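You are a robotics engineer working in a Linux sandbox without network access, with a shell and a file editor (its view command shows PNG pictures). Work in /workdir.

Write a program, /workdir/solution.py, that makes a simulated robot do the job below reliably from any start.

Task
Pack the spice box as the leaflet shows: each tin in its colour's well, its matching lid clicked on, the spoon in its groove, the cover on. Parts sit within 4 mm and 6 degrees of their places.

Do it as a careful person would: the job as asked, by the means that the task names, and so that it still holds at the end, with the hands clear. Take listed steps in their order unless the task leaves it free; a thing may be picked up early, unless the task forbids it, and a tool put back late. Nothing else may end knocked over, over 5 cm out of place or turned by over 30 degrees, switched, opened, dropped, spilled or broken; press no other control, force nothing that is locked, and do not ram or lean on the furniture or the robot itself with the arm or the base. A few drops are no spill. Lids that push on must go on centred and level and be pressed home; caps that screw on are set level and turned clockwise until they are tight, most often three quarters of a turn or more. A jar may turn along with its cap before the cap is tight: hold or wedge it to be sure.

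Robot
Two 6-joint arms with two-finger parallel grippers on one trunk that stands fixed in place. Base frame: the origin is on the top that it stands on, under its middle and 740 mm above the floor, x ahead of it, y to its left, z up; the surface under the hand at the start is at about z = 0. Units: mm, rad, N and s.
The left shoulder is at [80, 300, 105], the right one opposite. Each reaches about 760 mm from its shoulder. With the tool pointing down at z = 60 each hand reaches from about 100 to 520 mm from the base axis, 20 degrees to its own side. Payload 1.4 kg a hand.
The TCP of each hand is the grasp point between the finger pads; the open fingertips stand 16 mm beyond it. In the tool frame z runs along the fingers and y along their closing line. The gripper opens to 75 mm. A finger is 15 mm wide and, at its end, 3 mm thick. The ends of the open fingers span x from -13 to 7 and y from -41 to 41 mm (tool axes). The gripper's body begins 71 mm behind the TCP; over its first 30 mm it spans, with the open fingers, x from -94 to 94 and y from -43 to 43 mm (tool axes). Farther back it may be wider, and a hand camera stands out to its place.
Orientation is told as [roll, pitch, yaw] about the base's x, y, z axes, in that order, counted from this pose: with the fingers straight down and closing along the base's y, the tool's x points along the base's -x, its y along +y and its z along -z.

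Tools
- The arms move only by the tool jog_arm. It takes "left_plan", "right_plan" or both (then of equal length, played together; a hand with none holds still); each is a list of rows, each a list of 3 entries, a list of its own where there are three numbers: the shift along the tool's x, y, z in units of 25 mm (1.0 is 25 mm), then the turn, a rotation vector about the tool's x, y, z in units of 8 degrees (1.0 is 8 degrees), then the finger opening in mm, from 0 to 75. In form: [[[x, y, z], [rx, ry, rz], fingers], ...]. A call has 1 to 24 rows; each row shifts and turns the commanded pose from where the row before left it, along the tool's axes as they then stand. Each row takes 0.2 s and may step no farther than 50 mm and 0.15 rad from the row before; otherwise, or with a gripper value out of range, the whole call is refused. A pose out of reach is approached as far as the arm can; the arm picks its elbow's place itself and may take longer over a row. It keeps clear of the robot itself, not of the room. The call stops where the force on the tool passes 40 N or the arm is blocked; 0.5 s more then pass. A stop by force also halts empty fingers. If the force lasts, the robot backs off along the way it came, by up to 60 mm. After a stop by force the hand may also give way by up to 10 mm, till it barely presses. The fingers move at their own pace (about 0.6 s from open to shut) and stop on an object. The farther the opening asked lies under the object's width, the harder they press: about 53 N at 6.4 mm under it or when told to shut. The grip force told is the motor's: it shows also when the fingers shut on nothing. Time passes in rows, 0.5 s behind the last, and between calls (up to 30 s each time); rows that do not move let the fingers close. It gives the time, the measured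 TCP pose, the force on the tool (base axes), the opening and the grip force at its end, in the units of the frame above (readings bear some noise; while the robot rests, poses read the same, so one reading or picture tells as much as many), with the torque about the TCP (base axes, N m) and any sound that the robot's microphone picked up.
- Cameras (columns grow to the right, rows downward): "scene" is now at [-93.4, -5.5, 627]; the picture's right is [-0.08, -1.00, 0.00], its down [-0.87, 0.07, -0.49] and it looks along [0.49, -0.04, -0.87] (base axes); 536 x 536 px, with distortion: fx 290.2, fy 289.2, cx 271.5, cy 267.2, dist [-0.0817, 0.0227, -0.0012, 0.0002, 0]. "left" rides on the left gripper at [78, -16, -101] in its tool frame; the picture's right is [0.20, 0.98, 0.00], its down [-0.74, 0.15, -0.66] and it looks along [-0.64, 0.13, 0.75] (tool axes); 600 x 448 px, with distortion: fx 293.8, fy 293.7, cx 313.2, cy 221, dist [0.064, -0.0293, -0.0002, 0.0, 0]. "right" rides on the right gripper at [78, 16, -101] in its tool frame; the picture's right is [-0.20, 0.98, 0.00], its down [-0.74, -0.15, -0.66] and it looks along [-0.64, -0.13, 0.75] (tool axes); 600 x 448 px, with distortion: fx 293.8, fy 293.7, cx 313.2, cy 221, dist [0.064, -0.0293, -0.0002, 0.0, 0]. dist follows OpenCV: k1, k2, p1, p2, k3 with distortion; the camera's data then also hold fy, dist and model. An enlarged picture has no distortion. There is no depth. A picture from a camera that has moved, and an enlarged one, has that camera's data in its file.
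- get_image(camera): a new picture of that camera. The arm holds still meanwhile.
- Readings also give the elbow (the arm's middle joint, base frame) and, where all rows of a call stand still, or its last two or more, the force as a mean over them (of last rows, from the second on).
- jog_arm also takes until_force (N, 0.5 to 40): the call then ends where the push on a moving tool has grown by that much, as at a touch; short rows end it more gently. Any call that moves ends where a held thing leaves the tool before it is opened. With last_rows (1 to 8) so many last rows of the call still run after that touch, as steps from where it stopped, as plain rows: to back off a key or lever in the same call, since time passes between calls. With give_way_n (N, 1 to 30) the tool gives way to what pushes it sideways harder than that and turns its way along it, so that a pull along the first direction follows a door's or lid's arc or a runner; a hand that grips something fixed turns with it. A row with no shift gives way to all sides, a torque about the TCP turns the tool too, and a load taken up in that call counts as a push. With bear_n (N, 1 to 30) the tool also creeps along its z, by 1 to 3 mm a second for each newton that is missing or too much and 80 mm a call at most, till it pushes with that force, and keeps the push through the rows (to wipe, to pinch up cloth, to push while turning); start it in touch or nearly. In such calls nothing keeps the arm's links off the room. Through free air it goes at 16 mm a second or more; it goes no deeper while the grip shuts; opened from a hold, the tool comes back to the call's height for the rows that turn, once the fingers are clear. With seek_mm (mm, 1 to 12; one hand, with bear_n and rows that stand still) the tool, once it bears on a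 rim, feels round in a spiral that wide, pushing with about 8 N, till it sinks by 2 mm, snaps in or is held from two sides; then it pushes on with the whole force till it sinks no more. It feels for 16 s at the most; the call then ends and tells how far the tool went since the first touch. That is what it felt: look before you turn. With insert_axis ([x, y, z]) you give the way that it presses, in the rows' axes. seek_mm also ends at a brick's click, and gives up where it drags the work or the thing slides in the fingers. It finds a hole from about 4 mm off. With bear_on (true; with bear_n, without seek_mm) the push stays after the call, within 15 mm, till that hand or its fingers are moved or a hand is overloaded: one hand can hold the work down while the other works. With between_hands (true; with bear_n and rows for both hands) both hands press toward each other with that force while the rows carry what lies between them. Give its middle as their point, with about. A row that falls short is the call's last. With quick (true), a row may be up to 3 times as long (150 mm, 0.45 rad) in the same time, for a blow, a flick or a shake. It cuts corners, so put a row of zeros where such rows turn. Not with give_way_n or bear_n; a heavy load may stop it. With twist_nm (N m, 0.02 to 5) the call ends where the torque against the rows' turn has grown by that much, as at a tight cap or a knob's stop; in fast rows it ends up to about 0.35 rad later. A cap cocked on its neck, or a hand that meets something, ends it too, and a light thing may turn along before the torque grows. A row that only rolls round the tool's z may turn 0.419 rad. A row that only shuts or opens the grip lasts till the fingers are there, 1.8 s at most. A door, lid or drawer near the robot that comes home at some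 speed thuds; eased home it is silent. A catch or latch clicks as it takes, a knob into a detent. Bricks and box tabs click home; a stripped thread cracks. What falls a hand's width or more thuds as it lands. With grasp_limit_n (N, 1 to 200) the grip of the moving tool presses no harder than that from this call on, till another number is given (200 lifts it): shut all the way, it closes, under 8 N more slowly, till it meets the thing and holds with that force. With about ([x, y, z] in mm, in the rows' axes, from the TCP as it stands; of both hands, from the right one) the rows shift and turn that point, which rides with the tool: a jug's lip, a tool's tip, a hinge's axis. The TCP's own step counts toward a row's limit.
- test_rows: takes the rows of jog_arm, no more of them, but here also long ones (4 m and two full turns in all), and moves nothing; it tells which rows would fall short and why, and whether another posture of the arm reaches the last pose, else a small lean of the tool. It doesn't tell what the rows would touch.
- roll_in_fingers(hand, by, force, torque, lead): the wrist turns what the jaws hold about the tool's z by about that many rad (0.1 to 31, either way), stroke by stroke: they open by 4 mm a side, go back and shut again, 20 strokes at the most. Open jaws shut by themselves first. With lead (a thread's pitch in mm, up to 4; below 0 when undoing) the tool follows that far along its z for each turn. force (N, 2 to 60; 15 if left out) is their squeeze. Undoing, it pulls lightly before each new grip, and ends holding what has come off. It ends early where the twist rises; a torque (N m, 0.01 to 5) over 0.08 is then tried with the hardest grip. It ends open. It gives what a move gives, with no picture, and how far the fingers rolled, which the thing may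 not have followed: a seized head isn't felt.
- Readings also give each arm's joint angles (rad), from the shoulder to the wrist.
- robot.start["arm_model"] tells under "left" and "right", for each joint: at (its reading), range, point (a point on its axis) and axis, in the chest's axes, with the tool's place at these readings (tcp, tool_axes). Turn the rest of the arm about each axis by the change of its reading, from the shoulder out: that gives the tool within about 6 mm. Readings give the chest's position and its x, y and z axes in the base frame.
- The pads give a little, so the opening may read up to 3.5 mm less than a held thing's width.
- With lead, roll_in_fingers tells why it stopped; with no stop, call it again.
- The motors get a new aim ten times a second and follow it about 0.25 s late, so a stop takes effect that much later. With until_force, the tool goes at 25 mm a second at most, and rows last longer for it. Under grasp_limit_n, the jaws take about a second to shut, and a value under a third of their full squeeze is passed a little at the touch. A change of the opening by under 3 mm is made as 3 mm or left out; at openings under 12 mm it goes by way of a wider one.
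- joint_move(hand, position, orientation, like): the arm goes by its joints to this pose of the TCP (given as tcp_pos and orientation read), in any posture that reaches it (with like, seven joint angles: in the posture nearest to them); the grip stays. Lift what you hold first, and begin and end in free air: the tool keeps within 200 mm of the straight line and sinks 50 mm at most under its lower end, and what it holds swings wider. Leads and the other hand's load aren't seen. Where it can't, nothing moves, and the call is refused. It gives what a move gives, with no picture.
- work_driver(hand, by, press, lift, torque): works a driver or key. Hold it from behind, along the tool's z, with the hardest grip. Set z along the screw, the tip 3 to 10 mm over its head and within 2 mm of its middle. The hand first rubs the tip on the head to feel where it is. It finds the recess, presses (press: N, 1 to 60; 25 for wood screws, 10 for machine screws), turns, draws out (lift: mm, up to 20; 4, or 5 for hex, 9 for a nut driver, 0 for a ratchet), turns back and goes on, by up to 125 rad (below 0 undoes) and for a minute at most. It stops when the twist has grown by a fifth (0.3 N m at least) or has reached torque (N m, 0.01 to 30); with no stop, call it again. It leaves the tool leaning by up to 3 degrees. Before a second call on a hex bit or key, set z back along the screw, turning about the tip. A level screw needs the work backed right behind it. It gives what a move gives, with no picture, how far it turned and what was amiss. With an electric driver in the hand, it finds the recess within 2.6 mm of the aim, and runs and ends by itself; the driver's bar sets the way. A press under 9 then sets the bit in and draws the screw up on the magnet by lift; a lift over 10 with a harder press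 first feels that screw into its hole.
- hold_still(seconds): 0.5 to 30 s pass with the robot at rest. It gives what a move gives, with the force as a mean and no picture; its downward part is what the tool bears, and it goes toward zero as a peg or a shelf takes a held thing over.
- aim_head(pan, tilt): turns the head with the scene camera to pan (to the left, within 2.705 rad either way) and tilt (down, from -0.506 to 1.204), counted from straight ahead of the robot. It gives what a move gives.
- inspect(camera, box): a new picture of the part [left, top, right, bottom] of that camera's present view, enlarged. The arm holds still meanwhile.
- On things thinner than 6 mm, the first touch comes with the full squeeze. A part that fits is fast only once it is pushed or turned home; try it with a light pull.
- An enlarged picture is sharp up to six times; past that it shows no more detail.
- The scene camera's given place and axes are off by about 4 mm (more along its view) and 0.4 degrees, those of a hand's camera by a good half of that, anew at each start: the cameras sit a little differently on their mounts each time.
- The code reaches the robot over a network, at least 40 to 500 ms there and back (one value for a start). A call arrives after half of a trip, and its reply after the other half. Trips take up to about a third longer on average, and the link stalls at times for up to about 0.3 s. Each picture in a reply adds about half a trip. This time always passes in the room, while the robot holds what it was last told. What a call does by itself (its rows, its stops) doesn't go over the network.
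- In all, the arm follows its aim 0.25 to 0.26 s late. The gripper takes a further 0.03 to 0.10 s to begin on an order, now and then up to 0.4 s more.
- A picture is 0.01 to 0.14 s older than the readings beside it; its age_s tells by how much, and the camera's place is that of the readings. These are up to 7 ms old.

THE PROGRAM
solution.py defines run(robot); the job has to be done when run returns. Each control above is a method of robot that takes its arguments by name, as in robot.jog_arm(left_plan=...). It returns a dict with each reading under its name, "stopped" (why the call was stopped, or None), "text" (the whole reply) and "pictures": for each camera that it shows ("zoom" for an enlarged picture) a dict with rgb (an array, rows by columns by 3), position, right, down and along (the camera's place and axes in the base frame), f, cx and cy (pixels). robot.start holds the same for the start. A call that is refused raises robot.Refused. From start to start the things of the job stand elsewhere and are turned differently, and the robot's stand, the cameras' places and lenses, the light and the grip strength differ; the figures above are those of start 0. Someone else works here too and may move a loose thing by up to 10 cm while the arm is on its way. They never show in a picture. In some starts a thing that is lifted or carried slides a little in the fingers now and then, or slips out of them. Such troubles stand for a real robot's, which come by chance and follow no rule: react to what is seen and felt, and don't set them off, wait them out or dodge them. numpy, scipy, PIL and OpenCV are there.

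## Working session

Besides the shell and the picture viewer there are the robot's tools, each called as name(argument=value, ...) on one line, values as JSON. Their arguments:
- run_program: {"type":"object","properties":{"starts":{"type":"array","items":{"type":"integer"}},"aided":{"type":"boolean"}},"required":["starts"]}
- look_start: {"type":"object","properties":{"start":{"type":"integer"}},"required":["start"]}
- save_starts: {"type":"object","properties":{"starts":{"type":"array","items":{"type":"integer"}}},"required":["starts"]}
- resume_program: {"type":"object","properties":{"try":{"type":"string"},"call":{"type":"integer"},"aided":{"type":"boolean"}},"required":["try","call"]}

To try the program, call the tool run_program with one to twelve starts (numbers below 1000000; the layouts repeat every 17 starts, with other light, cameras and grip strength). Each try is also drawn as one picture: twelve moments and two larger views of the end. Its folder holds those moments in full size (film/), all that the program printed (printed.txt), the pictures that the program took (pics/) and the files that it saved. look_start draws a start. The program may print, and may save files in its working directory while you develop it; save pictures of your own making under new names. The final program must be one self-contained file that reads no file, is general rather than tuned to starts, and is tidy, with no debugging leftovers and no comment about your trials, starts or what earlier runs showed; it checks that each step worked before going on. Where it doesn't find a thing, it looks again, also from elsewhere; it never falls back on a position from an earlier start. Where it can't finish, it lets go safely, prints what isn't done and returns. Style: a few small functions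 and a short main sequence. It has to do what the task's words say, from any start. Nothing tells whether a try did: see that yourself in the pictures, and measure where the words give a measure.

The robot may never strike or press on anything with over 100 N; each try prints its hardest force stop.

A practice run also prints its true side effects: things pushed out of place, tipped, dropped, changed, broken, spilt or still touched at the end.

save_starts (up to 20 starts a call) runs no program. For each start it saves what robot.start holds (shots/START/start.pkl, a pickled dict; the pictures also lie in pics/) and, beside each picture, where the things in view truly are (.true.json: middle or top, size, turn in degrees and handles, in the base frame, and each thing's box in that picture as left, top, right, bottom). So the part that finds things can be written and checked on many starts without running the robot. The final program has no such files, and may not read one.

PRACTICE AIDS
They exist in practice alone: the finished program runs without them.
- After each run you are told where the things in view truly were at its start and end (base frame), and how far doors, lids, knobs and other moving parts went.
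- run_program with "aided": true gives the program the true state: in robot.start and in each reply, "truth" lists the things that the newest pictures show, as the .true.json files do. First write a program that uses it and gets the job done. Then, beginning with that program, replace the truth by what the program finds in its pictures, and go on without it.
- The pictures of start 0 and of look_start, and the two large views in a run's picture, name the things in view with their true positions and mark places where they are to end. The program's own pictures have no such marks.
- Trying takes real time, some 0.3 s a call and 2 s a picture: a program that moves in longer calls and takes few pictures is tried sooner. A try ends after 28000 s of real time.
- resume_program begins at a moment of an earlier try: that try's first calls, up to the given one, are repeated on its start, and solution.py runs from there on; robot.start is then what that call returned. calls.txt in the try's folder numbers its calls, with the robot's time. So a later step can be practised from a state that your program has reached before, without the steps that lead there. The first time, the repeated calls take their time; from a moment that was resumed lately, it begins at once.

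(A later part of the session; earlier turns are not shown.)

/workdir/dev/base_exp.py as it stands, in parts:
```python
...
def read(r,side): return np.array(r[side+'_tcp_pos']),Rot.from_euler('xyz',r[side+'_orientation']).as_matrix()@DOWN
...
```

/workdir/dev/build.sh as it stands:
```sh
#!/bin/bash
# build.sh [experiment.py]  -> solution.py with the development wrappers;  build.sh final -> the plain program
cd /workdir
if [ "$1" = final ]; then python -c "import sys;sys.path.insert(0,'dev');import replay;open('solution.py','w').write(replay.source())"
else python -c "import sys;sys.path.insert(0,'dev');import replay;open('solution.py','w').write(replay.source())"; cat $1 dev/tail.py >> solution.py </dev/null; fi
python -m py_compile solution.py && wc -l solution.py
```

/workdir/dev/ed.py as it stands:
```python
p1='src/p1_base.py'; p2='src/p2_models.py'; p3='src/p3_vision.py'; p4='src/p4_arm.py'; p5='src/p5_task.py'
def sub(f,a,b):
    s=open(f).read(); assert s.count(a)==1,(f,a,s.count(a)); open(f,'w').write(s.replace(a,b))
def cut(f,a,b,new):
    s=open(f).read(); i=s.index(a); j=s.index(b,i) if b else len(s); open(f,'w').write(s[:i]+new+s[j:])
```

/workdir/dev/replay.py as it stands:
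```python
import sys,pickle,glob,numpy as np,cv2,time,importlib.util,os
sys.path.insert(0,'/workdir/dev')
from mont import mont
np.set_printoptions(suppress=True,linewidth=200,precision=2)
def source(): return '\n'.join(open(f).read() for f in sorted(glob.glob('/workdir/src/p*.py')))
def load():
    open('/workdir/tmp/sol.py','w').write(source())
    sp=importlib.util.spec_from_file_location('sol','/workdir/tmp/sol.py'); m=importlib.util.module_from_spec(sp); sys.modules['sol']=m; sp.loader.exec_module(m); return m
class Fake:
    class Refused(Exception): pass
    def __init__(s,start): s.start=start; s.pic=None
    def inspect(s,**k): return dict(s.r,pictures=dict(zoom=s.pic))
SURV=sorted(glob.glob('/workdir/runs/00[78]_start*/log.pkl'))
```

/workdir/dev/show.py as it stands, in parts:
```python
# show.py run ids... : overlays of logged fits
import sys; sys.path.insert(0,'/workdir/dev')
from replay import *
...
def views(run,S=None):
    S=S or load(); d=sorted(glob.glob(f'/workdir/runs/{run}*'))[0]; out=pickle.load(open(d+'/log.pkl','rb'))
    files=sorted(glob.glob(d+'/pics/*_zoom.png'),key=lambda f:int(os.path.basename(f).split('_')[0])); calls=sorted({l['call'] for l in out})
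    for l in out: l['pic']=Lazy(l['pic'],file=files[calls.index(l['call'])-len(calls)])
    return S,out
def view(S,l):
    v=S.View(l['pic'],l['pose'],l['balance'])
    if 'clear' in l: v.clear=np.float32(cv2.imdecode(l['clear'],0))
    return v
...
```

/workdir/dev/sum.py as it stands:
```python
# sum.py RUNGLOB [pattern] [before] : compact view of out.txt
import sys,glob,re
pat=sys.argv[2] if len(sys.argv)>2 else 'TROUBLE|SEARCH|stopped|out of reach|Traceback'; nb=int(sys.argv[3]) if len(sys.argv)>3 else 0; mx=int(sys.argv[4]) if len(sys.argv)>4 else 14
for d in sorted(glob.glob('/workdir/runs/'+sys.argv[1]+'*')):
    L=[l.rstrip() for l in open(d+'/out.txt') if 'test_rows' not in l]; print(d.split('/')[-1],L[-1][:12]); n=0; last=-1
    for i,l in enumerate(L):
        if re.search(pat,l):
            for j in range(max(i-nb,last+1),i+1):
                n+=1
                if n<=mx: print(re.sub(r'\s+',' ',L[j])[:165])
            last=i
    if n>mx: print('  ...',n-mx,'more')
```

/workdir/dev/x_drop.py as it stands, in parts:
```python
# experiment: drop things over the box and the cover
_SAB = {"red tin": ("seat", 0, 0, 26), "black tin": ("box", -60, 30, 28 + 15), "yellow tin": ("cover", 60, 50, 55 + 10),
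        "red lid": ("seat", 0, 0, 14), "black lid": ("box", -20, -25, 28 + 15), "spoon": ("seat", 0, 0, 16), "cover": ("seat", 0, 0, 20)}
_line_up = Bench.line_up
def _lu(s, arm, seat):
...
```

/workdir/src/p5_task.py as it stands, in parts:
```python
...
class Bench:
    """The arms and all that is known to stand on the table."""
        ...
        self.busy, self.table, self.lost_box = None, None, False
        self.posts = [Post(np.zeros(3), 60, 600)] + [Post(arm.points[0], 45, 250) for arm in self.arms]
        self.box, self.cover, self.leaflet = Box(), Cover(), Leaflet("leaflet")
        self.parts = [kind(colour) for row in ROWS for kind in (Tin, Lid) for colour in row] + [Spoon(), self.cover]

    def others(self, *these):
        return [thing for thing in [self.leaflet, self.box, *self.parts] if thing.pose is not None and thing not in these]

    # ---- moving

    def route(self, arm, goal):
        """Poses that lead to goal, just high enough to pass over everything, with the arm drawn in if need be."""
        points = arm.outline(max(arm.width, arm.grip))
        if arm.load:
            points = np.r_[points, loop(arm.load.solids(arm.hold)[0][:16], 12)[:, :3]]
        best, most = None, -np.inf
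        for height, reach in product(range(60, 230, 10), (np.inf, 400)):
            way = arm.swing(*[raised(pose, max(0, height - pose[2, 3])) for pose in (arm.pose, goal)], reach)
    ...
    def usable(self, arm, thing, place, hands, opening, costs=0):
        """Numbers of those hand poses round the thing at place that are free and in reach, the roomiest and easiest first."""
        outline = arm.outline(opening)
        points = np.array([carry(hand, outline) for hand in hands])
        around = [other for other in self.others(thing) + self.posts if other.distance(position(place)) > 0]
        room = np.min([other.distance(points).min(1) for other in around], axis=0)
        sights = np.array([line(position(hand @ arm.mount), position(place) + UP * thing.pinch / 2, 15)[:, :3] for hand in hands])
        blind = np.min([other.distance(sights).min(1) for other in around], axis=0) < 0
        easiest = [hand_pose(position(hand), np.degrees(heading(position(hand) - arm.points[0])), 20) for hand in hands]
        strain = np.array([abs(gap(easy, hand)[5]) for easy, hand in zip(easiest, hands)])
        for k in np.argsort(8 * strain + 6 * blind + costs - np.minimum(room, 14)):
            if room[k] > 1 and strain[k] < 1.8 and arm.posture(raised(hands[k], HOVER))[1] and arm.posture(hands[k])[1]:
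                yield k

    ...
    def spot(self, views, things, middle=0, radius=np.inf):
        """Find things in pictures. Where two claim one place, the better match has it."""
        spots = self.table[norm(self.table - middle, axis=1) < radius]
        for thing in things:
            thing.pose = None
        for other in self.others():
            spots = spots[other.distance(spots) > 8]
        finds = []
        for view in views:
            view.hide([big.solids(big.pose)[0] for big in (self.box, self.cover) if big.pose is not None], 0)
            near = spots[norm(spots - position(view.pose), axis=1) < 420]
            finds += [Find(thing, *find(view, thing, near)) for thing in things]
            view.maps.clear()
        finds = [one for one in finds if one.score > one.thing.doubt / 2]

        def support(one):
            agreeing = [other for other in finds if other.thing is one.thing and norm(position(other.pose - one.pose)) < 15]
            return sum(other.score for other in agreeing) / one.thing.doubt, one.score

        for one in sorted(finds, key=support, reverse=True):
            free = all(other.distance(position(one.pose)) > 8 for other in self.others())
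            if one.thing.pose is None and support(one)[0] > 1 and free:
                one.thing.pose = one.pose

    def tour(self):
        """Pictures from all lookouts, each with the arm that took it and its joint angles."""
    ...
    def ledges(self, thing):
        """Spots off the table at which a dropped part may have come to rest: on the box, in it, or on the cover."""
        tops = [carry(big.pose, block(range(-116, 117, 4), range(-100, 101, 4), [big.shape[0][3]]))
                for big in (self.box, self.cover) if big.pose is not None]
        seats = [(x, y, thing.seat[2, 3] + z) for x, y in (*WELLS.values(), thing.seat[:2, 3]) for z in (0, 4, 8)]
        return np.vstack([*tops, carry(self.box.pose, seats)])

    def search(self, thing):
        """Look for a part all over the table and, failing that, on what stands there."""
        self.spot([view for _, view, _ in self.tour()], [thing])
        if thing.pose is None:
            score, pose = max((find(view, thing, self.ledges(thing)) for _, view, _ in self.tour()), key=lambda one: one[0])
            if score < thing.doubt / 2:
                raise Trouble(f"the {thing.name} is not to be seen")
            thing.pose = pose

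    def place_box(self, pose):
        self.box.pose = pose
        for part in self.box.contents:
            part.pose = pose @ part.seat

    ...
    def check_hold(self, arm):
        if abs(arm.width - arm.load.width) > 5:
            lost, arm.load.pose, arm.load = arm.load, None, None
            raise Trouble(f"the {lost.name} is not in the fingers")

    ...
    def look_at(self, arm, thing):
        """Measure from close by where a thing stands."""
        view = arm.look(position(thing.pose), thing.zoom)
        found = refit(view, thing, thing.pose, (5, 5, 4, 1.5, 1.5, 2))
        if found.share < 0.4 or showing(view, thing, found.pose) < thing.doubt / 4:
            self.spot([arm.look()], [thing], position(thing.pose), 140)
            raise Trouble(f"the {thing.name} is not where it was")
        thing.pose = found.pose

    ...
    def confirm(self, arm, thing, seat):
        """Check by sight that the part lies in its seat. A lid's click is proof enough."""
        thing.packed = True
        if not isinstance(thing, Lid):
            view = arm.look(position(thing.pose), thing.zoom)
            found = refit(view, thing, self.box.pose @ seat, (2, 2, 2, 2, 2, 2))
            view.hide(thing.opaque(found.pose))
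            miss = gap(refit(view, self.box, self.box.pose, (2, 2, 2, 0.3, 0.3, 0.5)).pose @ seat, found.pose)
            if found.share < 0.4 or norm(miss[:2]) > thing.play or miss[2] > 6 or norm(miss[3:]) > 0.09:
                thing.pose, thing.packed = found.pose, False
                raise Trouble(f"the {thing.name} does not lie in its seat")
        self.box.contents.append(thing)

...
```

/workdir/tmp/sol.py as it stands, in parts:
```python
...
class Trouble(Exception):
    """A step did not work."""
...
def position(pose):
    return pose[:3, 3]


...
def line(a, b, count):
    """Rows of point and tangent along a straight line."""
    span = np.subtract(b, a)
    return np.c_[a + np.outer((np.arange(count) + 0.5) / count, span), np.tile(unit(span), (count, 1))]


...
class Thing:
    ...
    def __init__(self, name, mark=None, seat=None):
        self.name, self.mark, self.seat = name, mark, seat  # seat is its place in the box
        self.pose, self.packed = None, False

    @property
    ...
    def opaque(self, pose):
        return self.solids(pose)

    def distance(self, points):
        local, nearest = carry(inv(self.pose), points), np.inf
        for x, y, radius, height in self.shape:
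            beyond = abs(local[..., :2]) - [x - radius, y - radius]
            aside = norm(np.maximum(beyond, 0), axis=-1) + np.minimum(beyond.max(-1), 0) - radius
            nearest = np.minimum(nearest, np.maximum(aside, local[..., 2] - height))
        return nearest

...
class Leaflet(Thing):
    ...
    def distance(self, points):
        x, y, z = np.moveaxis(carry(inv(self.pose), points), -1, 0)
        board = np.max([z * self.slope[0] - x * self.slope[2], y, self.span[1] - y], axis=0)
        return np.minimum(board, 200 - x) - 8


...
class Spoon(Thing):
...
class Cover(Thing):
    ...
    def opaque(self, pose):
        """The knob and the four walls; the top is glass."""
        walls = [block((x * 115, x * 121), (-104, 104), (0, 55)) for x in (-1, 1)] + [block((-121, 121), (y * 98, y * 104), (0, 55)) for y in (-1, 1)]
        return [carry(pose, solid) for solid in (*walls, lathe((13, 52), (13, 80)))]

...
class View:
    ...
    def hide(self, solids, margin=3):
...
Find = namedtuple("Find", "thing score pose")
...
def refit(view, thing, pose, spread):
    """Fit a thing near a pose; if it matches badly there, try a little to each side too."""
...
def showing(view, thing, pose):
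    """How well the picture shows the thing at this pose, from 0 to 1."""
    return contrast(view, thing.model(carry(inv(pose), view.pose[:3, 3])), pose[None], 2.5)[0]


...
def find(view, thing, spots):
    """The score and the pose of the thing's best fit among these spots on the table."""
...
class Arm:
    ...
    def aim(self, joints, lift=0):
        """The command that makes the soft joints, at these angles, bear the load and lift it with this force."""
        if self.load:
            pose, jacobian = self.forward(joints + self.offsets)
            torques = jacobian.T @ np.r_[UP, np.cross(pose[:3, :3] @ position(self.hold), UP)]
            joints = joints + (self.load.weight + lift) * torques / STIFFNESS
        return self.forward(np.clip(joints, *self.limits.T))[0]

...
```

run_program(starts=[111,112])

```text
start 111: the program ran to its end; ended at 970 s after 690 calls; force stops 0; side effects: none; picture: runs/022_start111/film.png
truly, at the start (base frame, mm): spice box middle [402.0, 110.0, 14.0], turned -96.0 degrees; yellow turmeric tin middle [350.0, 286.0, 20.0], turned -91.0 degrees; black pepper tin middle [341.0, -416.0, 20.0], turned -92.0 degrees; red chilli tin middle [445.0, 371.0, 20.0], turned -90.0 degrees; green fennel tin middle [235.0, 289.0, 20.0], turned -101.0 degrees; white salt tin middle [435.0, -397.0, 20.0], turned -87.0 degrees; brown cumin tin middle [350.0, 351.0, 20.0], turned -73.0 degrees; orange sambar tin middle [214.0, -276.0, 20.0], turned -72.0 degrees; purple mustard tin middle [427.0, 294.0, 20.0], turned -92.0 degrees; blue dal tin middle [221.0, 366.0, 20.0], turned -74.0 degrees; spice spoon middle [599.0, 173.0, 10.0], turned -70.0 degrees; spice box cover middle [396.0, -221.0, 40.0],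 turned -83.0 degrees; yellow tin lid middle [197.0, 179.0, 12.0], turned -4.0 degrees; black tin lid middle [508.0, -50.0, 12.0], turned -7.0 degrees; red tin lid middle [504.0, 275.0, 12.0], turned 1.0 degrees; green tin lid middle [105.0, -74.0, 12.0], turned 13.0 degrees
truly, at the end (base frame, mm): spice box middle [402.0, 110.0, 14.0], turned -96.0 degrees; yellow turmeric tin middle [484.0, 162.0, 28.0], turned 156.0 degrees; black pepper tin middle [478.0, 102.0, 28.0], turned -20.0 degrees; red chilli tin middle [473.0, 43.0, 28.0], turned -143.0 degrees; green fennel tin middle [235.0, 289.0, 20.0], turned -101.0 degrees; white salt tin middle [435.0, -397.0, 20.0], turned -87.0 degrees; brown cumin tin middle [350.0, 351.0, 20.0], turned -73.0 degrees; orange sambar tin middle [214.0, -276.0, 20.0], turned -72.0 degrees; purple mustard tin middle [427.0, 294.0, 20.0], turned -92.0 degrees; blue dal tin middle [221.0, 366.0, 20.0], turned -74.0 degrees; spice spoon middle [599.0, 173.0, 10.0], turned -70.0 degrees; spice box cover middle [396.0, -221.0, 40.0], turned -83.0 degrees; black tin lid middle [508.0, -50.0, 12.0], turned -7.0 degrees; red tin lid middle [467.0, 45.0, 57.0], turned -26.0 degrees; green tin lid middle [105.0, -74.0, 12.0], turned 13.0 degrees; white tin lid middle [520.0, 359.0, 12.0], turned -5.0 degrees
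Trying again: the red tin is not in the fingers.
Trying again: the black tin is not in the fingers.
Trying again: the red lid is not in the fingers.
Trying again: the red lid is not where it was.
Trying again: the red lid is not where it was.
Trying again: the red lid is not where it was.
Trying again: no hand can take the red lid.
Trying again: the red lid is not where it was.
Trying again: the red lid is not where it was.
Trying again: the red lid is not where it was.
Giving up: the red lid could not be packed.
Not packed: red lid, black lid, yellow lid, brown tin, white tin, green tin, brown lid, white lid, green lid, blue tin, purple tin, orange tin, blue lid, purple lid, orange lid, spoon, cover

start 112: the program ran to its end; ended at 3486 s after 2062 calls; force stops 0; side effects: none; picture: runs/022_start112/film.png
truly, at the start (base frame, mm): spice box middle [389.0, 120.0, 14.0], turned -91.0 degrees; yellow turmeric tin middle [338.0, 270.0, 20.0], turned -96.0 degrees; black pepper tin middle [368.0, -400.0, 20.0], turned -91.0 degrees; red chilli tin middle [421.0, 399.0, 20.0], turned -92.0 degrees; green fennel tin middle [247.0, 267.0, 20.0], turned -84.0 degrees; white salt tin middle [433.0, -400.0, 20.0], turned -88.0 degrees; brown cumin tin middle [350.0, 347.0, 20.0], turned -94.0 degrees; orange sambar tin middle [200.0, -270.0, 20.0], turned -117.0 degrees; purple mustard tin middle [414.0, 290.0, 20.0], turned -91.0 degrees; blue dal tin middle [266.0, 400.0, 20.0], turned -52.0 degrees; spice spoon middle [570.0, 160.0, 10.0], turned -87.0 degrees; spice box cover middle [397.0, -238.0, 40.0], turned -92.0 degrees; yellow tin lid middle [213.0, 196.0, 12.0], turned -5.0 degrees; black tin lid middle [457.0, -61.0, 12.0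], turned -13.0 degrees; red tin lid middle [484.0, 280.0, 12.0], turned -2.0 degrees; green tin lid middle [144.0, -137.0, 12.0], turned 7.0 degrees
truly, at the end (base frame, mm): spice box middle [389.0, 120.0, 14.0], turned -91.0 degrees; yellow turmeric tin middle [467.0, 178.0, 28.0], turned -127.0 degrees; black pepper tin middle [466.0, 118.0, 28.0], turned -42.0 degrees; red chilli tin middle [465.0, 59.0, 28.0], turned -133.0 degrees; white salt tin middle [406.0, 120.0, 28.0], turned 13.0 degrees; brown cumin tin middle [405.0, 60.0, 28.0], turned -139.0 degrees; orange sambar tin middle [347.0, 181.0, 28.0], turned 46.0 degrees; purple mustard tin middle [347.0, 122.0, 28.0], turned -121.0 degrees; blue dal tin middle [345.0, 61.0, 28.0], turned -114.0 degrees; spice spoon middle [302.0, 122.0, 30.0], turned -89.0 degrees; spice box cover middle [397.0, -238.0, 40.0], turned -92.0 degrees; black tin lid middle [466.0, 118.0, 53.0], turned 21.0 degrees; red tin lid middle [465.0, 59.0, 53.0], turned -26.0 degrees; green tin lid middle [407.0, 180.0, 53.0], turned 73.0 degrees; white tin lid middle [406.0, 120.0, 53.0], turned -35.0 degrees; brown tin lid middle [405.0, 60.0, 53.0], turned 101.0 degrees
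Trying again: the red tin is not in the fingers.
Trying again: the right arm was stopped on its way.
Trying again: the black tin is not in the fingers.
Trying again: the red lid is not in the fingers.
Trying again: no hand can take the red lid.
Trying again: no hand can take the red lid.
Trying again: no hand can take the red lid.
Trying again: no hand can take the red lid.
Trying again: no hand can take the red lid.
Trying again: no hand can take the red lid.
Trying again: the black lid is not in the fingers.
Trying again: the black lid is not where it was.
Trying again: the spoon is not in the fingers.
Trying again: the spoon is not where it was.
Trying again: the spoon is not where it was.
Trying again: the spoon is not where it was.
Trying again: the spoon is not where it was.
Trying again: the spoon is not where it was.
Trying again: the spoon is not where it was.
Trying again: the spoon is not where it was.
Giving up: the spoon could not be packed.
Not packed: spoon, cover
```

```bash
cd /workdir; python dev/sum.py '022_start111' 'SABOT|TROUBLE|== advance|spot|look_at|pick left|pick right' 0 200 | awk '$1>330' | head -40 | cut -c1-170; echo; python dev/sum.py '022_start112' 'SABOT|TROUBLE|== advance|stopped|out of reach' 0 200 | awk '$1<1400' | cut -c1-200| head -50
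```

```text
 368.9 #257 spot black tinNone
 433.8 #301 pick left black tin [340.4 141.3 65.2] yaw -27 lean 20 roll -0
 436.4 #303 fit look_at black tin v125 0.97/128 sc0.47 d [-0.4 -2. 2.4] [ 0.2 0.7 -1.3] at [344. 137.2 25.4]
 437.6 #305 fit look_at black tin v126 0.97/128 sc0.46 d [-0.6 -0.8 0. ] [-0.1 0.1 -1.7] at [343.3 136.4 25.4]
 438.9 #307 fit look_at black tin v127 0.97/128 sc0.57 d [ 0.5 -0.1 -0.2] [-0. 0.1 -0.2] at [343.9 136.3 25.1]
 441.6 #310 fit look_at_load black tin v128 0.97/106 sc0.51 d [ 0.7 -0.5 0.6] [-0.2 1. -1.8] at [343.3 138.7 48.9]
 444.4 #313 fit look_at_load black tin v129 0.97/105 sc0.60 d [-0.3 -0.1 -0.2] [ 0.2 0.1 -1.3] at [475.1 92.2 51.9]
 445.7 #315 fit look_at_load black tin v130 0.97/105 sc0.50 d [-0.7 -0.1 -0.8] [-0. 0.2 -1.3] at [472.6 90.8 37.6]
 446.9 #317 fit look_at_load black tin v131 0.97/107 sc0.48 d [-0.2 0.1 -1.2] [ 0. 0. -3.] at [471.3 89.4 25.8]
 454.9 #324 == advance yellow tin [346. 284.4 -6.4]
 454.9 #325 pick left yellow tin [344. 281.6 35.9] yaw 55 lean 19 roll 0
 462.8 #328 fit look_at yellow tin v133 0.96/127 sc0.48 d [ 3.5 -3.9 3.9] [1.7 0. 0. ] at [349.5 280.5 -2.5]
 464.0 #330 fit look_at yellow tin v134 0.99/131 sc0.50 d [ 0. -2.2 -0.4] [-0. 0.2 -1.2] at [349.5 278.3 -2.9]
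 465.3 #332 fit look_at yellow tin v135 0.98/130 sc0.45 d [ 0. -0.3 0. ] [-0.1 0. 1.3] at [349.5 278.1 -2.9]
 468.2 #335 fit look_at_load yellow tin v136 0.98/109 sc0.27 d [-1.4 0.5 -0.8] [1.8 0.5 0.9] at [350.4 278.3 20.3]
 476.9 #339 fit look_at_load yellow tin v137 0.97/108 sc0.21 d [-0.3 -0.1 -0.4] [0.2 0.3 0.1] at [479.1 149.3 50.4]
 478.2 #341 fit look_at_load yellow tin v138 0.94/103 sc0.11 d [-0.2 -0.3 -0.2] [ 0.1 0.1 -3.6] at [478. 148.2 37.9]
 479.4 #343 fit look_at_load yellow tin v139 0.89/100 sc0.01 d [-0. -0.1 -0. ] [-0.3 0.1 -5.3] at [480.1 148.8 28.4]
 479.4 #343 SABOTAGE skipped cover
 487.4 #350 == advance red lid [512.4 269.4 -13.3]
 487.4 #351 pick left red lid [507.9 269.8 15.9] yaw -8 lean 20 roll 1
 491.5 #353 fit look_at red lid v141 0.97/99 sc0.78 d [-7.3 -4.6 5.6] [-0.4 0.9 -0.6] at [505.1 264.8 -7.7]
 492.7 #355 fit look_at red lid v142 0.96/98 sc0.85 d [ 0.2 -2.7 0.3] [-0.1 -0.2 0.1] at [505.2 262.1 -7.4]
 494.0 #357 fit look_at red lid v143 0.89/81 sc0.65 d [ 0.1 -0.3 -0.2] [ 0. -0. 0.2] at [505.4 261.8 -7.5]
 496.2 #360 fit look_at_load red lid v144 0.94/81 sc0.43 d [-0.4 0.4 0.2] [ 0.1 1.3 -0.5] at [506.3 263.3 19.6]
 499.2 #363 fit look_at_load red lid v145 0.93/80 sc0.37 d [ 0.1 -0.3 -0.4] [-0.1 -0. -1.3] at [466.5 29. 84.4]
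 500.6 #365 fit look_at_load red lid v146 0.92/79 sc0.28 d [-0.2 0.2 -0. ] [ 0.1 -0. -0.6] at [464.1 30. 56.4]
 501.8 #367 fit look_at_load red lid v147 0.93/80 sc0.29 d [-0.3 -0.1 -0. ] [-0. 0.1 -3.1] at [465.9 29.8 51. ]
 501.8 #367 SABOTAGE red lid seat [465.2 30.4 49.9]
 505.9 #371 TROUBLE the red lid is not in the fingers
 505.9 #371 == advance red lid None
 565.1 #412 spot red lid[526 47 -2]
 567.0 #414 pick left red lid [521. 46.9 27.5] yaw -6 lean 21 roll 1
 570.9 #416 fit look_at red lid v167 0.27/28 sc-0.02 d [-8. 12.2 1.5] [-0.6 1.7 1. ] at [518.1 59.1 -0.1]
 570.9 #417 spot red lidNone
 570.9 #417 TROUBLE the red lid is not where it was
 570.9 #417 == advance red lid None
 631.4 #458 spot red lid[527 46 -1]
 633.5 #460 pick left red lid [521.9 46.8 28.2] yaw -6 lean 21 roll 0
 637.3 #462 fit look_at red lid v188 0.28/29 sc-0.00 d [10.8 0.4 2.8] [ 1.2 -1.3 0.7] at [537.5 46.7 1.9]

022_start112 3485.7 #2062
 74.1 #41 == advance red tin [412.9 415.2 -9.6]
 125.6 #59 SABOTAGE red tin seat [464.5 69. 30.8]
 131.3 #63 TROUBLE the red tin is not in the fingers
 131.3 #63 == advance red tin None
 248.9 #127 > jog_arm {} {'right hand out of reach, approached as far as the arm can': 'row 11 (row 11: joint 4 at its end (1 is at the shoulder); short by 9.0 mm an
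 248.9 #127 TROUBLE the right arm was stopped on its way
 248.9 #127 == advance red tin None
 434.8 #237 == advance black tin [ 383. -388.6 -7.3]
 465.4 #256 == advance black tin [200.2 -18.8 -0.4]
 487.8 #272 SABOTAGE black tin box [327. 157.7 40.5]
 494.7 #276 TROUBLE the black tin is not in the fingers
 494.7 #276 == advance black tin None
 676.7 #386 == advance yellow tin [335.4 280.2 -8.9]
 696.0 #403 SABOTAGE skipped cover
 706.3 #410 == advance red lid [486.1 299.4 -11.5]
 725.9 #427 SABOTAGE red lid seat [465.5 71.2 51.2]
 731.5 #431 TROUBLE the red lid is not in the fingers
 731.5 #431 == advance red lid None
 804.6 #472 TROUBLE no hand can take the red lid
 804.6 #472 == advance red lid None
 881.4 #514 TROUBLE no hand can take the red lid
 881.4 #514 == advance red lid None
 958.7 #556 TROUBLE no hand can take the red lid
 958.7 #556 == advance red lid None
1036.2 #598 TROUBLE no hand can take the red lid
1036.2 #598 == advance red lid None
1113.6 #640 TROUBLE no hand can take the red lid
1113.6 #640 == advance red lid None
1190.9 #682 TROUBLE no hand can take the red lid
1190.9 #682 == advance red lid None
1381.5 #795 == advance black lid [470. -50.4 -12.8]
1399.7 #812 SABOTAGE black lid box [367.8 104. 39.1]
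```

```bash
cd /workdir; python dev/sum.py '022_start112' 'out of reach' 4 200 | cut -c1-260; grep "at its end" runs/022_start112/out.txt | cut -c1-300 | head -3; python dev/sum.py '022_start112' 'SABOT|TROUBLE|spot|look_at |pick left|pick right' 0 2000 | awk '$1>2700' | head -16 | cut -c1-170; python dev/sum.py '022_start112' 'SABOT|TROUBLE|spot|look_at |pick left|pick right' 0 2000 | awk '$1>1390 && $1<1700' | head -12 | cut -c1-170
python - <<'E'
import pickle,numpy as np
np.set_printoptions(precision=3,suppress=True,linewidth=200)
M=pickle.load(open('/workdir/runs/022_start112/moves.pkl','rb'))
for m in M:
    if m[0]=='right' and (m[1]<75 or 160<m[1]<260): print(m[1],m[8])
print(pickle.load(open('/workdir/runs/022_start112/log.pkl','rb'))[0]['offsets'])
E
```

```text
022_start112 3485.7 #2062
 236.8 #120 move l travel [470. 380. 140.] err [-3.4 2. -0.8] [0.1 0. 0.2] F [2.2, 0.7, 0.0] w 75.00
 240.5 #122 move l travel [230. 320. 160.] err [1. 0.1 1.4] [-0.1 -0.2 -0. ] F [0.8, 0.0, 0.8] w 75.00
 243.8 #124 move l travel [300. 330. 200.] err [ 0.5 -0.8 -0.4] [ 0. -0. 0.2] F [-0.6, 0.6, -0.6] w 75.00
 245.8 #126 move l travel [300. 330. 200.] err [0.2 0.4 0. ] [ 0.2 0.1 -0. ] F [0.5, 0.4, 0.8] w 75.00
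 248.9 #127 > jog_arm {} {'right hand out of reach, approached as far as the arm can': 'row 11 (row 11: joint 4 at its end (1 is at the shoulder); short by 9.0 mm an
 248.9 #127    > jog_arm {} {'right hand out of reach, approached as far as the arm can': 'row 11 (row 11: joint 4 at its end (1 is at the shoulder); short by 9.0 mm and 0.052 rad)'}
2778.6 #1685 pick left spoon [295.7 134.6 46.2] yaw -93 lean 35 roll 10
2784.8 #1687 fit look_at spoon v665 0.89/135 sc0.25 d [ 0.8 0.5 -4.8] [-0.1 -1.1 -0.3] at [298.1 127.7 17.4]
2786.7 #1689 fit look_at spoon v666 0.91/170 sc0.22 d [ 0.7 1.4 -0.1] [-0.1 0. 0.3] at [298.8 129.1 17.3]
2788.7 #1691 fit look_at spoon v667 0.90/171 sc0.07 d [-0.6 0.1 -0.3] [ 0.1 0.1 -0.1] at [298.3 129.2 17. ]
2788.7 #1692 spot spoonNone
2788.7 #1692 TROUBLE the spoon is not where it was
2862.8 #1733 spot spoonNone
2951.1 #1777 pick left spoon [295.8 134.8 45.8] yaw -93 lean 35 roll 10
2957.3 #1779 fit look_at spoon v707 0.90/134 sc0.26 d [ 0.6 0.4 -4. ] [ 0.1 -1.9 -0.2] at [297.8 127.8 17.7]
2959.3 #1781 fit look_at spoon v708 0.90/169 sc0.22 d [ 0.7 1.2 -0.5] [-0.2 0.2 0.2] at [298.5 129. 17.2]
2961.4 #1783 fit look_at spoon v709 0.88/168 sc0.06 d [-0. 0.3 -0.1] [ 0.1 -0. -0. ] at [298.4 129.3 17.1]
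2961.4 #1784 spot spoonNone
2961.4 #1784 TROUBLE the spoon is not where it was
3035.3 #1825 spot spoonNone
3123.0 #1869 pick left spoon [295.5 134.6 46.5] yaw -93 lean 35 roll 10
3129.2 #1871 fit look_at spoon v749 0.91/144 sc0.25 d [ 0.6 0.2 -5.1] [ 0.1 -0.9 -0.5] at [297.8 127.3 17.4]
1399.7 #812 SABOTAGE black lid box [367.8 104. 39.1]
1406.6 #816 TROUBLE the black lid is not in the fingers
1479.2 #857 spot black lid[441 315 -9]
1482.3 #859 pick left black lid [437.1 314. 20.5] yaw 18 lean 19 roll -1
1485.2 #861 fit look_at black lid v361 0.44/45 sc0.27 d [-13.8 -3.5 8.7] [-2.4 1.7 0.1] at [427.4 311.3 0. ]
1487.2 #863 fit look_at black lid v362 0.62/62 sc0.46 d [ 0.2 -1.4 7.4] [0.4 3. 1. ] at [427.6 309.8 7.4]
1489.1 #865 fit look_at black lid v363 0.61/57 sc0.07 d [-10.3 -4. 4.4] [0.6 0.9 3.3] at [417.3 305.8 11.8]
1489.1 #866 spot black lidNone
1489.1 #866 TROUBLE the black lid is not where it was
1564.8 #907 spot black lidNone
1645.1 #951 pick left black lid [363.9 110.7 50.1] yaw -36 lean 19 roll -1
1648.4 #953 fit look_at black lid v403 0.92/94 sc0.37 d [ 0. -7.3 1.4] [-0.5 -1. -3.3] at [366.8 100.9 22.2]
2.4 [0.01  0.475 1.059 1.527 1.565 0.01 ]
42.3 [ 0.961 -0.316  1.854  1.522  1.573 -0.002]
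45.6 [ 1.004 -0.326  1.938  1.407  1.7    0.825]
49.0 [0.806 0.41  1.168 1.341 1.707 0.529]
52.0 [0.88  0.55  0.976 1.273 1.575 0.011]
54.7 [ 0.695  0.551  1.076  1.035  1.401 -0.311]
58.0 [ 0.401 -0.019  1.608  1.373  1.548 -0.115]
64.4 [0.039 0.481 1.174 1.185 1.998 0.931]
67.7 [-0.456 -0.011  1.676  1.327  1.664  0.582]
70.6 [-0.138 -0.462  2.088  1.385  1.696  0.815]
74.1 [-0.043 -0.063  1.574  1.462  1.561 -0.045]
172.7 [ 0.939 -0.337  1.872  1.528  1.599  0.056]
176.0 [ 0.972 -0.35   1.95   1.448  1.725  0.867]
179.3 [0.771 0.387 1.18  1.391 1.732 0.575]
182.2 [0.851 0.538 0.973 1.318 1.599 0.057]
185.0 [ 0.666  0.532  1.054  1.09   1.428 -0.254]
188.5 [ 0.373 -0.037  1.615  1.429  1.578 -0.071]
194.8 [0.013 0.457 1.195 1.222 2.031 0.982]
198.1 [-0.489 -0.039  1.696  1.379  1.695  0.636]
200.9 [-0.165 -0.486  2.121  1.417  1.728  0.868]
204.6 [-0.061 -0.09   1.59   1.507  1.592  0.016]
208.2 [-0.058 -0.023  1.348  1.527  1.592  0.016]
209.9 [-0.068 -0.094  1.594  1.496  1.591  0.007]
248.9 [ 0.888 -0.322  1.855  1.526  1.602  0.059]
252.8 [ 0.888 -0.271  1.649  1.528  1.593  0.065]
255.5 [-0.069 -0.086  1.578  1.505  1.591  0.007]
[array([-0.023,  0.004,  0.014,  0.021,  0.026,  0.032]), array([ 0.028,  0.02 , -0.012, -0.044, -0.028, -0.051])]
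```

```bash
cd /workdir; python - <<'E'
import glob,re
rows=[]
for f in glob.glob('/workdir/runs/02[012]_*/out.txt'):
    L=open(f).read().split('\n')
    for i,l in enumerate(L):
        m=re.search(r'fit look_at (\w+ ?\w*) v\d+ ([\d.]+)/(\d+) sc([-\d.]+)',l)
        if m:
            nxt=next((x for x in L[i+1:] if 'TROUBLE' in x or 'look_at_load' in x),'')
            rows.append((round(float(m[2])+float(m[4]),2),m[1],float(m[2]),int(m[3]),float(m[4]),'BAD' if 'TROUBLE' in nxt else 'ok',f.split('/')[-2],l[:7]))
rows.sort()
for r in rows:
    if .55<r[0]<.99: print(*r)
E
```

```text
0.56 spoon 0.52 91 0.04 BAD 020_start100  744.0 
0.57 spoon 0.61 106 -0.04 BAD 020_start105 1043.0 
0.58 spoon 0.35 65 0.23 BAD 020_start103  823.8 
0.6 white lid 0.65 66 -0.05 BAD 020_start101  412.2 
0.61 spoon 0.33 63 0.28 BAD 020_start104 1224.1 
0.65 spoon 0.42 77 0.23 ok 021_start110  896.1 
0.68 black lid 0.61 57 0.07 BAD 022_start112 1489.1 
0.69 red lid 0.44 40 0.25 ok 020_start104  202.7 
0.71 black lid 0.44 45 0.27 BAD 022_start112 1485.2 
0.74 red lid 0.47 43 0.27 ok 021_start104  197.4 
0.74 red lid 0.53 48 0.21 ok 020_start103  201.1 
0.75 spoon 0.41 57 0.34 BAD 020_start104 1222.4 
0.76 purple lid 0.58 56 0.18 ok 020_start104  799.4 
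0.83 orange lid 0.59 55 0.24 ok 020_start102  946.5 
0.83 white tin 0.54 71 0.29 ok 020_start105  531.5 
0.84 red lid 0.56 53 0.28 ok 022_start112 1354.4 
0.87 white tin 0.61 81 0.26 ok 020_start105  529.2 
0.9 orange lid 0.74 75 0.16 BAD 020_start102  881.5 
0.9 red lid 0.62 56 0.28 ok 021_start109  258.6 
0.93 spoon 0.86 164 0.07 BAD 022_start112 3133.2 
0.94 red lid 0.62 56 0.32 ok 021_start101  191.2 
0.94 spoon 0.88 167 0.06 BAD 022_start112 2446.5 
0.94 spoon 0.88 168 0.06 BAD 022_start112 2961.4 
0.95 spoon 0.88 168 0.07 BAD 022_start112 2618.8 
0.96 cover 0.8 111 0.16 ok 021_start109  879.5 
0.96 red lid 0.65 59 0.31 ok 020_start101  187.2 
0.96 spoon 0.89 170 0.07 BAD 022_start112 3477.6 
0.97 spoon 0.89 169 0.08 BAD 022_start112 3305.6 
0.97 spoon 0.9 171 0.07 BAD 022_start112 2788.7 
```

```bash
cd /workdir; python dev/show.py 020_start104 t202.7 021_start104 t197.4 021_start110 t896.1 021_start109 t258.6
```

```text
(no output)
```

View /workdir/tmp/a.png

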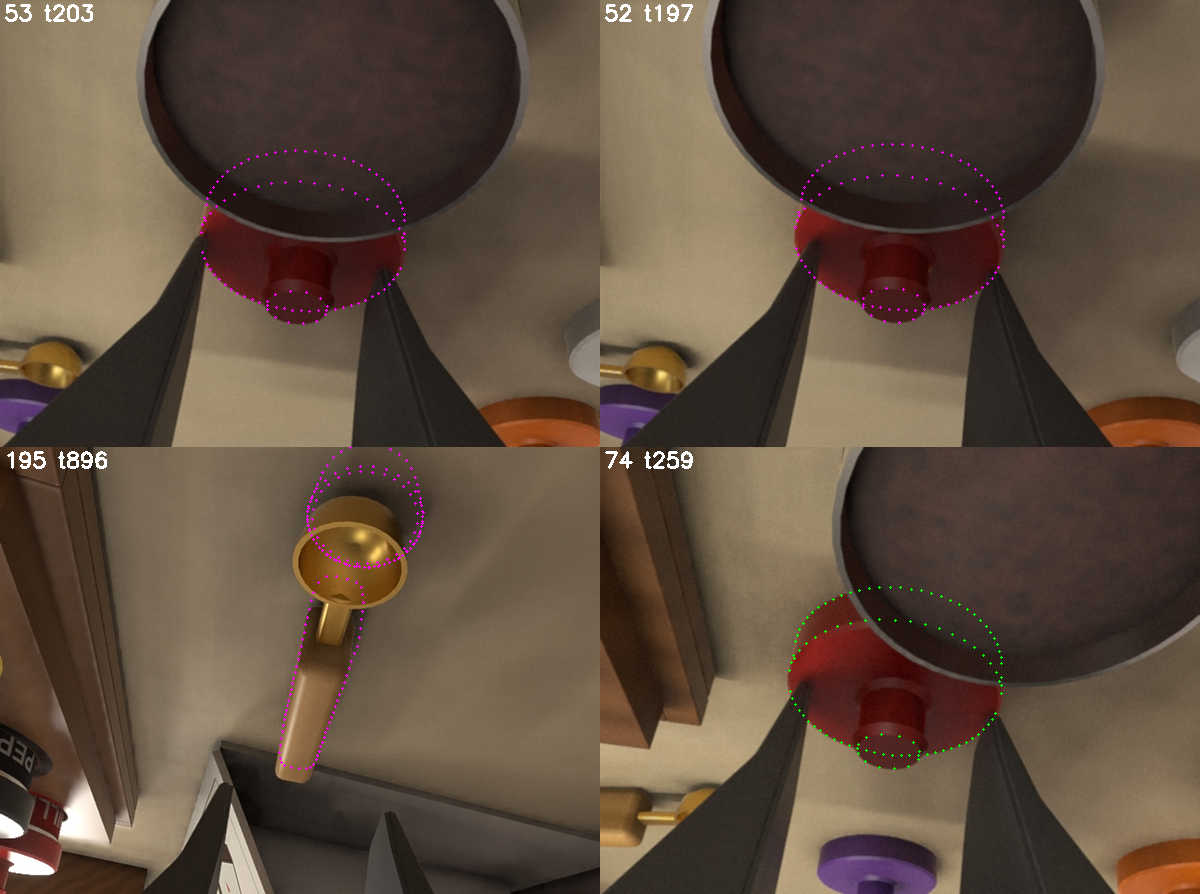

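```bash
cd /workdir; cat > tmp/e4.py <<'E'
import sys; sys.path.insert(0,'dev')
from ed import *
sub(p4,'np.clip(joints, *self.limits.T))[0]','np.clip(joints, *(self.limits + [0.02, -0.02]).T))[0]')
sub(p2,'''        self.pose, self.packed = None, False
''','''        self.pose, self.packed, self.dropped = None, False, False
''')
sub(p5,'''    # ---- moving
''','''    def around(self, thing, place):
        """What stands round a thing at this place, but not what it rests in."""
        return [other for other in self.others(thing) + self.posts if other.distance(position(place)) > 3]

    # ---- moving
''')
sub(p5,'''        around = [other for other in self.others(thing) + self.posts if other.distance(position(place)) > 0]
''','''        around = self.around(thing, place)
''')
sub(p5,'''        for view in views:
            view.hide([big''','''        for view in views:
            finds += [Find(thing, *find(view, thing, self.ledges(thing))) for thing in things if thing.dropped]
            view.hide([big''')
sub(p5,'''            free = all(other.distance(position(one.pose)) > 8 for other in self.others())
''','''            free = all(rival.distance(position(one.pose)) > 8 for rival in things if rival.pose is not None)
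''')
cut(p5,'    def search(self, thing):','    def place_box','''    def search(self, thing):
        self.spot([view for _, view, _ in self.tour()], [thing])
        if thing.pose is None:
            raise Trouble(f"the {thing.name} is not to be seen")

''')
sub(p5,'''            lost, arm.load.pose, arm.load = arm.load, None, None
''','''            lost, arm.load = arm.load, None
            lost.pose, lost.dropped = None, True
''')
sub(p5,'''        found = refit(view, thing, thing.pose, (5, 5, 4, 1.5, 1.5, 2))
        if found.share < 0.4 or showing(view, thing, found.pose) < thing.doubt / 4:
''','''        sight = line(position(view.pose), position(thing.pose), 20)[:-3, :3]
        for other in self.around(thing, thing.pose):
            if other in self.parts and other.distance(sight).min() < 20:
                view.hide(other.opaque(other.pose))
        found = refit(view, thing, thing.pose, (5, 5, 4, 1.5, 1.5, 2))
        if found.share < 0.4 or found.share + 2 * showing(view, thing, found.pose) < 0.8:
''')
sub(p5,'''                thing.pose, thing.packed = found.pose, False
''','''                thing.pose, thing.packed, thing.dropped = found.pose, False, True
''')
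E
python tmp/e4.py
cat > tmp/la.py <<'E'
import sys; sys.path.insert(0,'/workdir/dev')
from show import *
S=load(); R=[]
for run in sys.argv[1:]:
    _,L=views(run,S)
    parts=[kind(c) for row in S.ROWS for kind in (S.Tin,S.Lid) for c in row]+[S.Spoon(),S.Cover()]; names=[p.name for p in parts]
    for p in parts: p.pose=L[0]['found'][p.name]
    for l in L:
        for f in l['fits']:
            if f['who']=='look_at':
                k=names.index(f['name']); t=parts[k]
                sight=S.line(l['pose'][:3,3],f['prior'][:3,3],20)[:-3,:3]
                occ=[o for o in parts[k+1:] if o.pose is not None and o.distance(sight).min()<20]
                if not occ: continue
                v=view(S,l); s0=S.showing(v,t,f['pose'])
                for o in occ: v.hide(o.opaque(o.pose))
                F=S.refit(v,t,f['prior'],f['spread']); d=np.linalg.norm((F.pose-f['pose'])[:3,3])
                R.append((f['share'],F.share,d))
                if min(F.share,f['share'])<.7 or d>1.2: print(run,f"{l['t']:.0f}",t.name,[o.name for o in occ],f"{f['share']:.2f}/{f['count']} sc{s0:.2f} -> {F.share:.2f}/{F.count} sc{S.showing(v,t,F.pose):.2f} moved {d:.1f}")
print(len(R),np.array(R).mean(0))
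E
python tmp/la.py 020_start103 020_start104 020_start105 021_start101 021_start104 021_start109 021_start110
```

```text
020_start103 201 red lid ['purple tin'] 0.53/48 sc0.21 -> 0.85/45 sc0.26 moved 0.2
020_start103 409 brown lid ['cover'] 0.68/69 sc0.67 -> 0.88/57 sc0.68 moved 0.1
020_start103 410 brown lid ['cover'] 0.63/60 sc0.41 -> 0.84/26 sc0.33 moved 1.3
020_start104 203 red lid ['purple tin'] 0.44/40 sc0.25 -> 0.70/32 sc0.32 moved 0.2
020_start104 724 purple lid ['spoon'] 0.34/35 sc-0.00 -> 0.32/33 sc0.00 moved 12.8
020_start105 529 white tin ['cover'] 0.61/81 sc0.26 -> 0.84/51 sc0.30 moved 0.3
020_start105 532 white tin ['cover'] 0.54/71 sc0.29 -> 0.86/38 sc0.22 moved 0.2
021_start101 191 red lid ['purple tin'] 0.62/56 sc0.32 -> 0.81/54 sc0.37 moved 0.2
021_start104 197 red lid ['purple tin'] 0.47/43 sc0.27 -> 0.84/37 sc0.36 moved 1.1
021_start109 259 red lid ['purple tin'] 0.62/56 sc0.28 -> 0.79/48 sc0.32 moved 0.4
021_start109 371 white tin ['cover'] 0.68/90 sc0.44 -> 1.00/50 sc0.42 moved 0.1
54 [0.84 0.92 0.38]
```

```bash
cd /workdir; ls runs/022_start111; python - <<'E'
s=open('dev/x_drop.py').read()
s=s.replace('''"red tin": ("seat", 0, 0, 26), "black tin": ("box", -60, 30, 28 + 15), "yellow tin": ("cover", 60, 50, 55 + 10),''','''"yellow tin": ("cover", 95, 70, 55 + 10),''')
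s=s.replace('''_line_up = Bench.line_up''','''import os as _os
print(_os.getcwd()[-30:])
_line_up = Bench.line_up''')
open('dev/x_drop.py','w').write(s)
E
dev/build.sh dev/x_drop.py
```

```text
calls.txt
film
film.png
log.pkl
moves.pkl
out.txt
pics
printed.txt
solution.py
1232 solution.py
```

run_program(starts=[111,113])

```text
start 111: the program ran to its end; ended at 1078 s after 898 calls; force stops 0; side effects: none; picture: runs/023_start111/film.png
truly, at the start (base frame, mm): spice box middle [402.0, 110.0, 14.0], turned -96.0 degrees; yellow turmeric tin middle [350.0, 286.0, 20.0], turned -91.0 degrees; black pepper tin middle [341.0, -416.0, 20.0], turned -92.0 degrees; red chilli tin middle [445.0, 371.0, 20.0], turned -90.0 degrees; green fennel tin middle [235.0, 289.0, 20.0], turned -101.0 degrees; white salt tin middle [435.0, -397.0, 20.0], turned -87.0 degrees; brown cumin tin middle [350.0, 351.0, 20.0], turned -73.0 degrees; orange sambar tin middle [214.0, -276.0, 20.0], turned -72.0 degrees; purple mustard tin middle [427.0, 294.0, 20.0], turned -92.0 degrees; blue dal tin middle [221.0, 366.0, 20.0], turned -74.0 degrees; spice spoon middle [599.0, 173.0, 10.0], turned -70.0 degrees; spice box cover middle [396.0, -221.0, 40.0], turned -83.0 degrees; yellow tin lid middle [197.0, 179.0, 12.0], turned -4.0 degrees; black tin lid middle [508.0, -50.0, 12.0], turned -7.0 degrees; red tin lid middle [504.0, 275.0, 12.0], turned 1.0 degrees; green tin lid middle [105.0, -74.0, 12.0], turned 13.0 degrees
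truly, at the end (base frame, mm): spice box middle [402.0, 110.0, 14.0], turned -96.0 degrees; yellow turmeric tin middle [484.0, 162.0, 28.0], turned 146.0 degrees; black pepper tin middle [479.0, 103.0, 28.0], turned -2.0 degrees; red chilli tin middle [472.0, 43.0, 28.0], turned -136.0 degrees; green fennel tin middle [424.0, 167.0, 28.0], turned -119.0 degrees; white salt tin middle [420.0, 108.0, 28.0], turned 26.0 degrees; brown cumin tin middle [413.0, 48.0, 28.0], turned -121.0 degrees; purple mustard tin middle [359.0, 114.0, 28.0], turned -146.0 degrees; blue dal tin middle [353.0, 54.0, 28.0], turned -159.0 degrees; spice spoon middle [310.0, 118.0, 30.0], turned -96.0 degrees; spice box cover middle [402.0, 109.0, 56.0], turned -96.0 degrees; yellow tin lid middle [484.0, 162.0, 53.0], turned 10.0 degrees; black tin lid middle [479.0, 103.0, 53.0], turned 28.0 degrees; red tin lid middle [472.0, 43.0, 53.0], turned -20.0 degrees; green tin lid middle [424.0, 167.0, 53.0], turned 107.0 degrees; white tin lid middle [420.0, 108.0, 53.0], turned -36.0 degrees
/workdir/runs/023_start111
Trying again: the red lid is not in the fingers.
Trying again: the black lid is not in the fingers.
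Trying again: the spoon is not in the fingers.
Trying again: the cover is not in the fingers.
The spice box is packed.

start 113: the program ran to its end; ended at 1374 s after 1019 calls; force stops 0; side effects: none; picture: runs/023_start113/film.png
truly, at the start (base frame, mm): spice box middle [389.0, 104.0, 14.0], turned -90.0 degrees; yellow turmeric tin middle [357.0, 271.0, 20.0], turned -77.0 degrees; black pepper tin middle [339.0, -404.0, 20.0], turned -96.0 degrees; red chilli tin middle [432.0, 363.0, 20.0], turned -113.0 degrees; green fennel tin middle [234.0, 276.0, 20.0], turned -67.0 degrees; white salt tin middle [404.0, -397.0, 20.0], turned -87.0 degrees; brown cumin tin middle [341.0, 383.0, 20.0], turned -100.0 degrees; orange sambar tin middle [159.0, -267.0, 20.0], turned -119.0 degrees; purple mustard tin middle [424.0, 259.0, 20.0], turned -101.0 degrees; blue dal tin middle [259.0, 378.0, 20.0], turned -78.0 degrees; spice spoon middle [593.0, 173.0, 10.0], turned -104.0 degrees; spice box cover middle [408.0, -248.0, 40.0], turned -91.0 degrees; yellow tin lid middle [217.0, 177.0, 12.0], turned 0.0 degrees; black tin lid middle [454.0, -53.0, 12.0], turned -26.0 degrees; red tin lid middle [504.0, 267.0, 12.0], turned -5.0 degrees; green tin lid middle [121.0, -66.0, 12.0], turned -23.0 degrees
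truly, at the end (base frame, mm): spice box middle [390.0, 104.0, 14.0], turned -90.0 degrees; yellow turmeric tin middle [466.0, 165.0, 28.0], turned -127.0 degrees; black pepper tin middle [466.0, 104.0, 28.0], turned -19.0 degrees; red chilli tin middle [466.0, 44.0, 28.0], turned -145.0 degrees; green fennel tin middle [407.0, 164.0, 28.0], turned -88.0 degrees; white salt tin middle [407.0, 104.0, 28.0], turned 40.0 degrees; brown cumin tin middle [406.0, 44.0, 28.0], turned -142.0 degrees; purple mustard tin middle [347.0, 104.0, 28.0], turned -129.0 degrees; blue dal tin middle [346.0, 44.0, 28.0], turned -135.0 degrees; spice spoon middle [296.0, 105.0, 30.0], turned -91.0 degrees; spice box cover middle [390.0, 105.0, 56.0], turned -90.0 degrees; yellow tin lid middle [466.0, 165.0, 53.0], turned 9.0 degrees; black tin lid middle [466.0, 104.0, 53.0], turned -7.0 degrees; red tin lid middle [466.0, 44.0, 53.0], turned -7.0 degrees; green tin lid middle [407.0, 164.0, 53.0], turned 55.0 degrees; white tin lid middle [407.0, 104.0, 53.0], turned -32.0 degrees
/workdir/runs/023_start113
Trying again: the red lid is not in the fingers.
Trying again: the black lid is not in the fingers.
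Trying again: the white tin is not where it was.
Trying again: the purple lid can't be brought to its place.
Trying again: the spoon is not in the fingers.
Trying again: the cover is not in the fingers.
The spice box is packed.
```

```bash
cd /workdir; python dev/sum.py '023_start113' "can't be brought" 9 30 | cut -c1-170; grep -n "can't be brought" runs/023_start113/out.txt; python dev/sum.py '023_' 'SABOT|stopped|out of reach' 0 12 | cut -c1-170
```

```text
023_start113 1374.0 #1019
 972.2 #716 move l travel [584.4 278.2 61.1] err [-0.1 2.5 -3. ] [ 0.1 0.4 -0.1] F [2.0, 0.1, 1.0] w 39.80
 972.2 #717 fit look_at purple lid v243 0.98/100 sc0.82 d [-2.7 -3.7 4.4] [ 0.3 0.1 -0.6] at [585.8 273.9 -8.8]
 973.7 #718 move l pick [581.7 274.5 45.5] err [-0.2 -0.6 -1.4] [0.1 0.4 0.2] F [3.1, 0.0, 1.5] w 39.80
 973.7 #719 fit look_at purple lid v244 0.97/99 sc0.83 d [-0.5 -2. 0.1] [-0.1 -0. -0.4] at [585.3 271.9 -8.7]
 975.4 #720 move l pick [581.2 272.5 20.6] err [-0.6 -0.5 -0.5] [ 0. -0. 0.1] F [2.5, 0.1, 0.2] w 39.80
 975.4 #721 fit look_at purple lid v245 0.92/84 sc0.62 d [-0.3 0.1 0.2] [ 0.3 -0.2 1. ] at [585. 272. -8.5]
 978.3 #723 move l pick [580.7 271.8 45.9] err [-0.2 0.8 1.4] [ 0.1 -0.2 0.2] F [-3.3, 0.3, -0.7] w 13.80
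 978.3 #724 fit look_at_load purple lid v246 0.94/80 sc0.71 d [0.7 0.3 0.5] [-0.3 -0.1 1.2] at [585.6 272.3 18.5]
 978.3 #724 seat purple lid
 978.3 #744 TROUBLE the purple lid can't be brought to its place
774: 978.3 #744 TROUBLE the purple lid can't be brought to its place
023_start111 1078.0 #898 
 193.6 #130 SABOTAGE skipped cover
 218.8 #157 SABOTAGE red lid seat [465.4 29.9 49.6]
 326.0 #248 SABOTAGE black lid box [375.3 77.3 38. ]
 842.1 #718 SABOTAGE spoon seat [304. 111.1 33. ]
 983.4 #825 SABOTAGE cover seat [396.6 98.8 31.2]
023_start113 1374.0 #1019
 207.6 #131 SABOTAGE skipped cover
 234.9 #155 SABOTAGE red lid seat [456.5 36. 49.2]
 354.0 #241 SABOTAGE black lid box [360.4 71.4 38.3]
1103.2 #838 SABOTAGE spoon seat [285.8 97.4 32.6]
1265.8 #948 SABOTAGE cover seat [378.6 94. 30.7]
```

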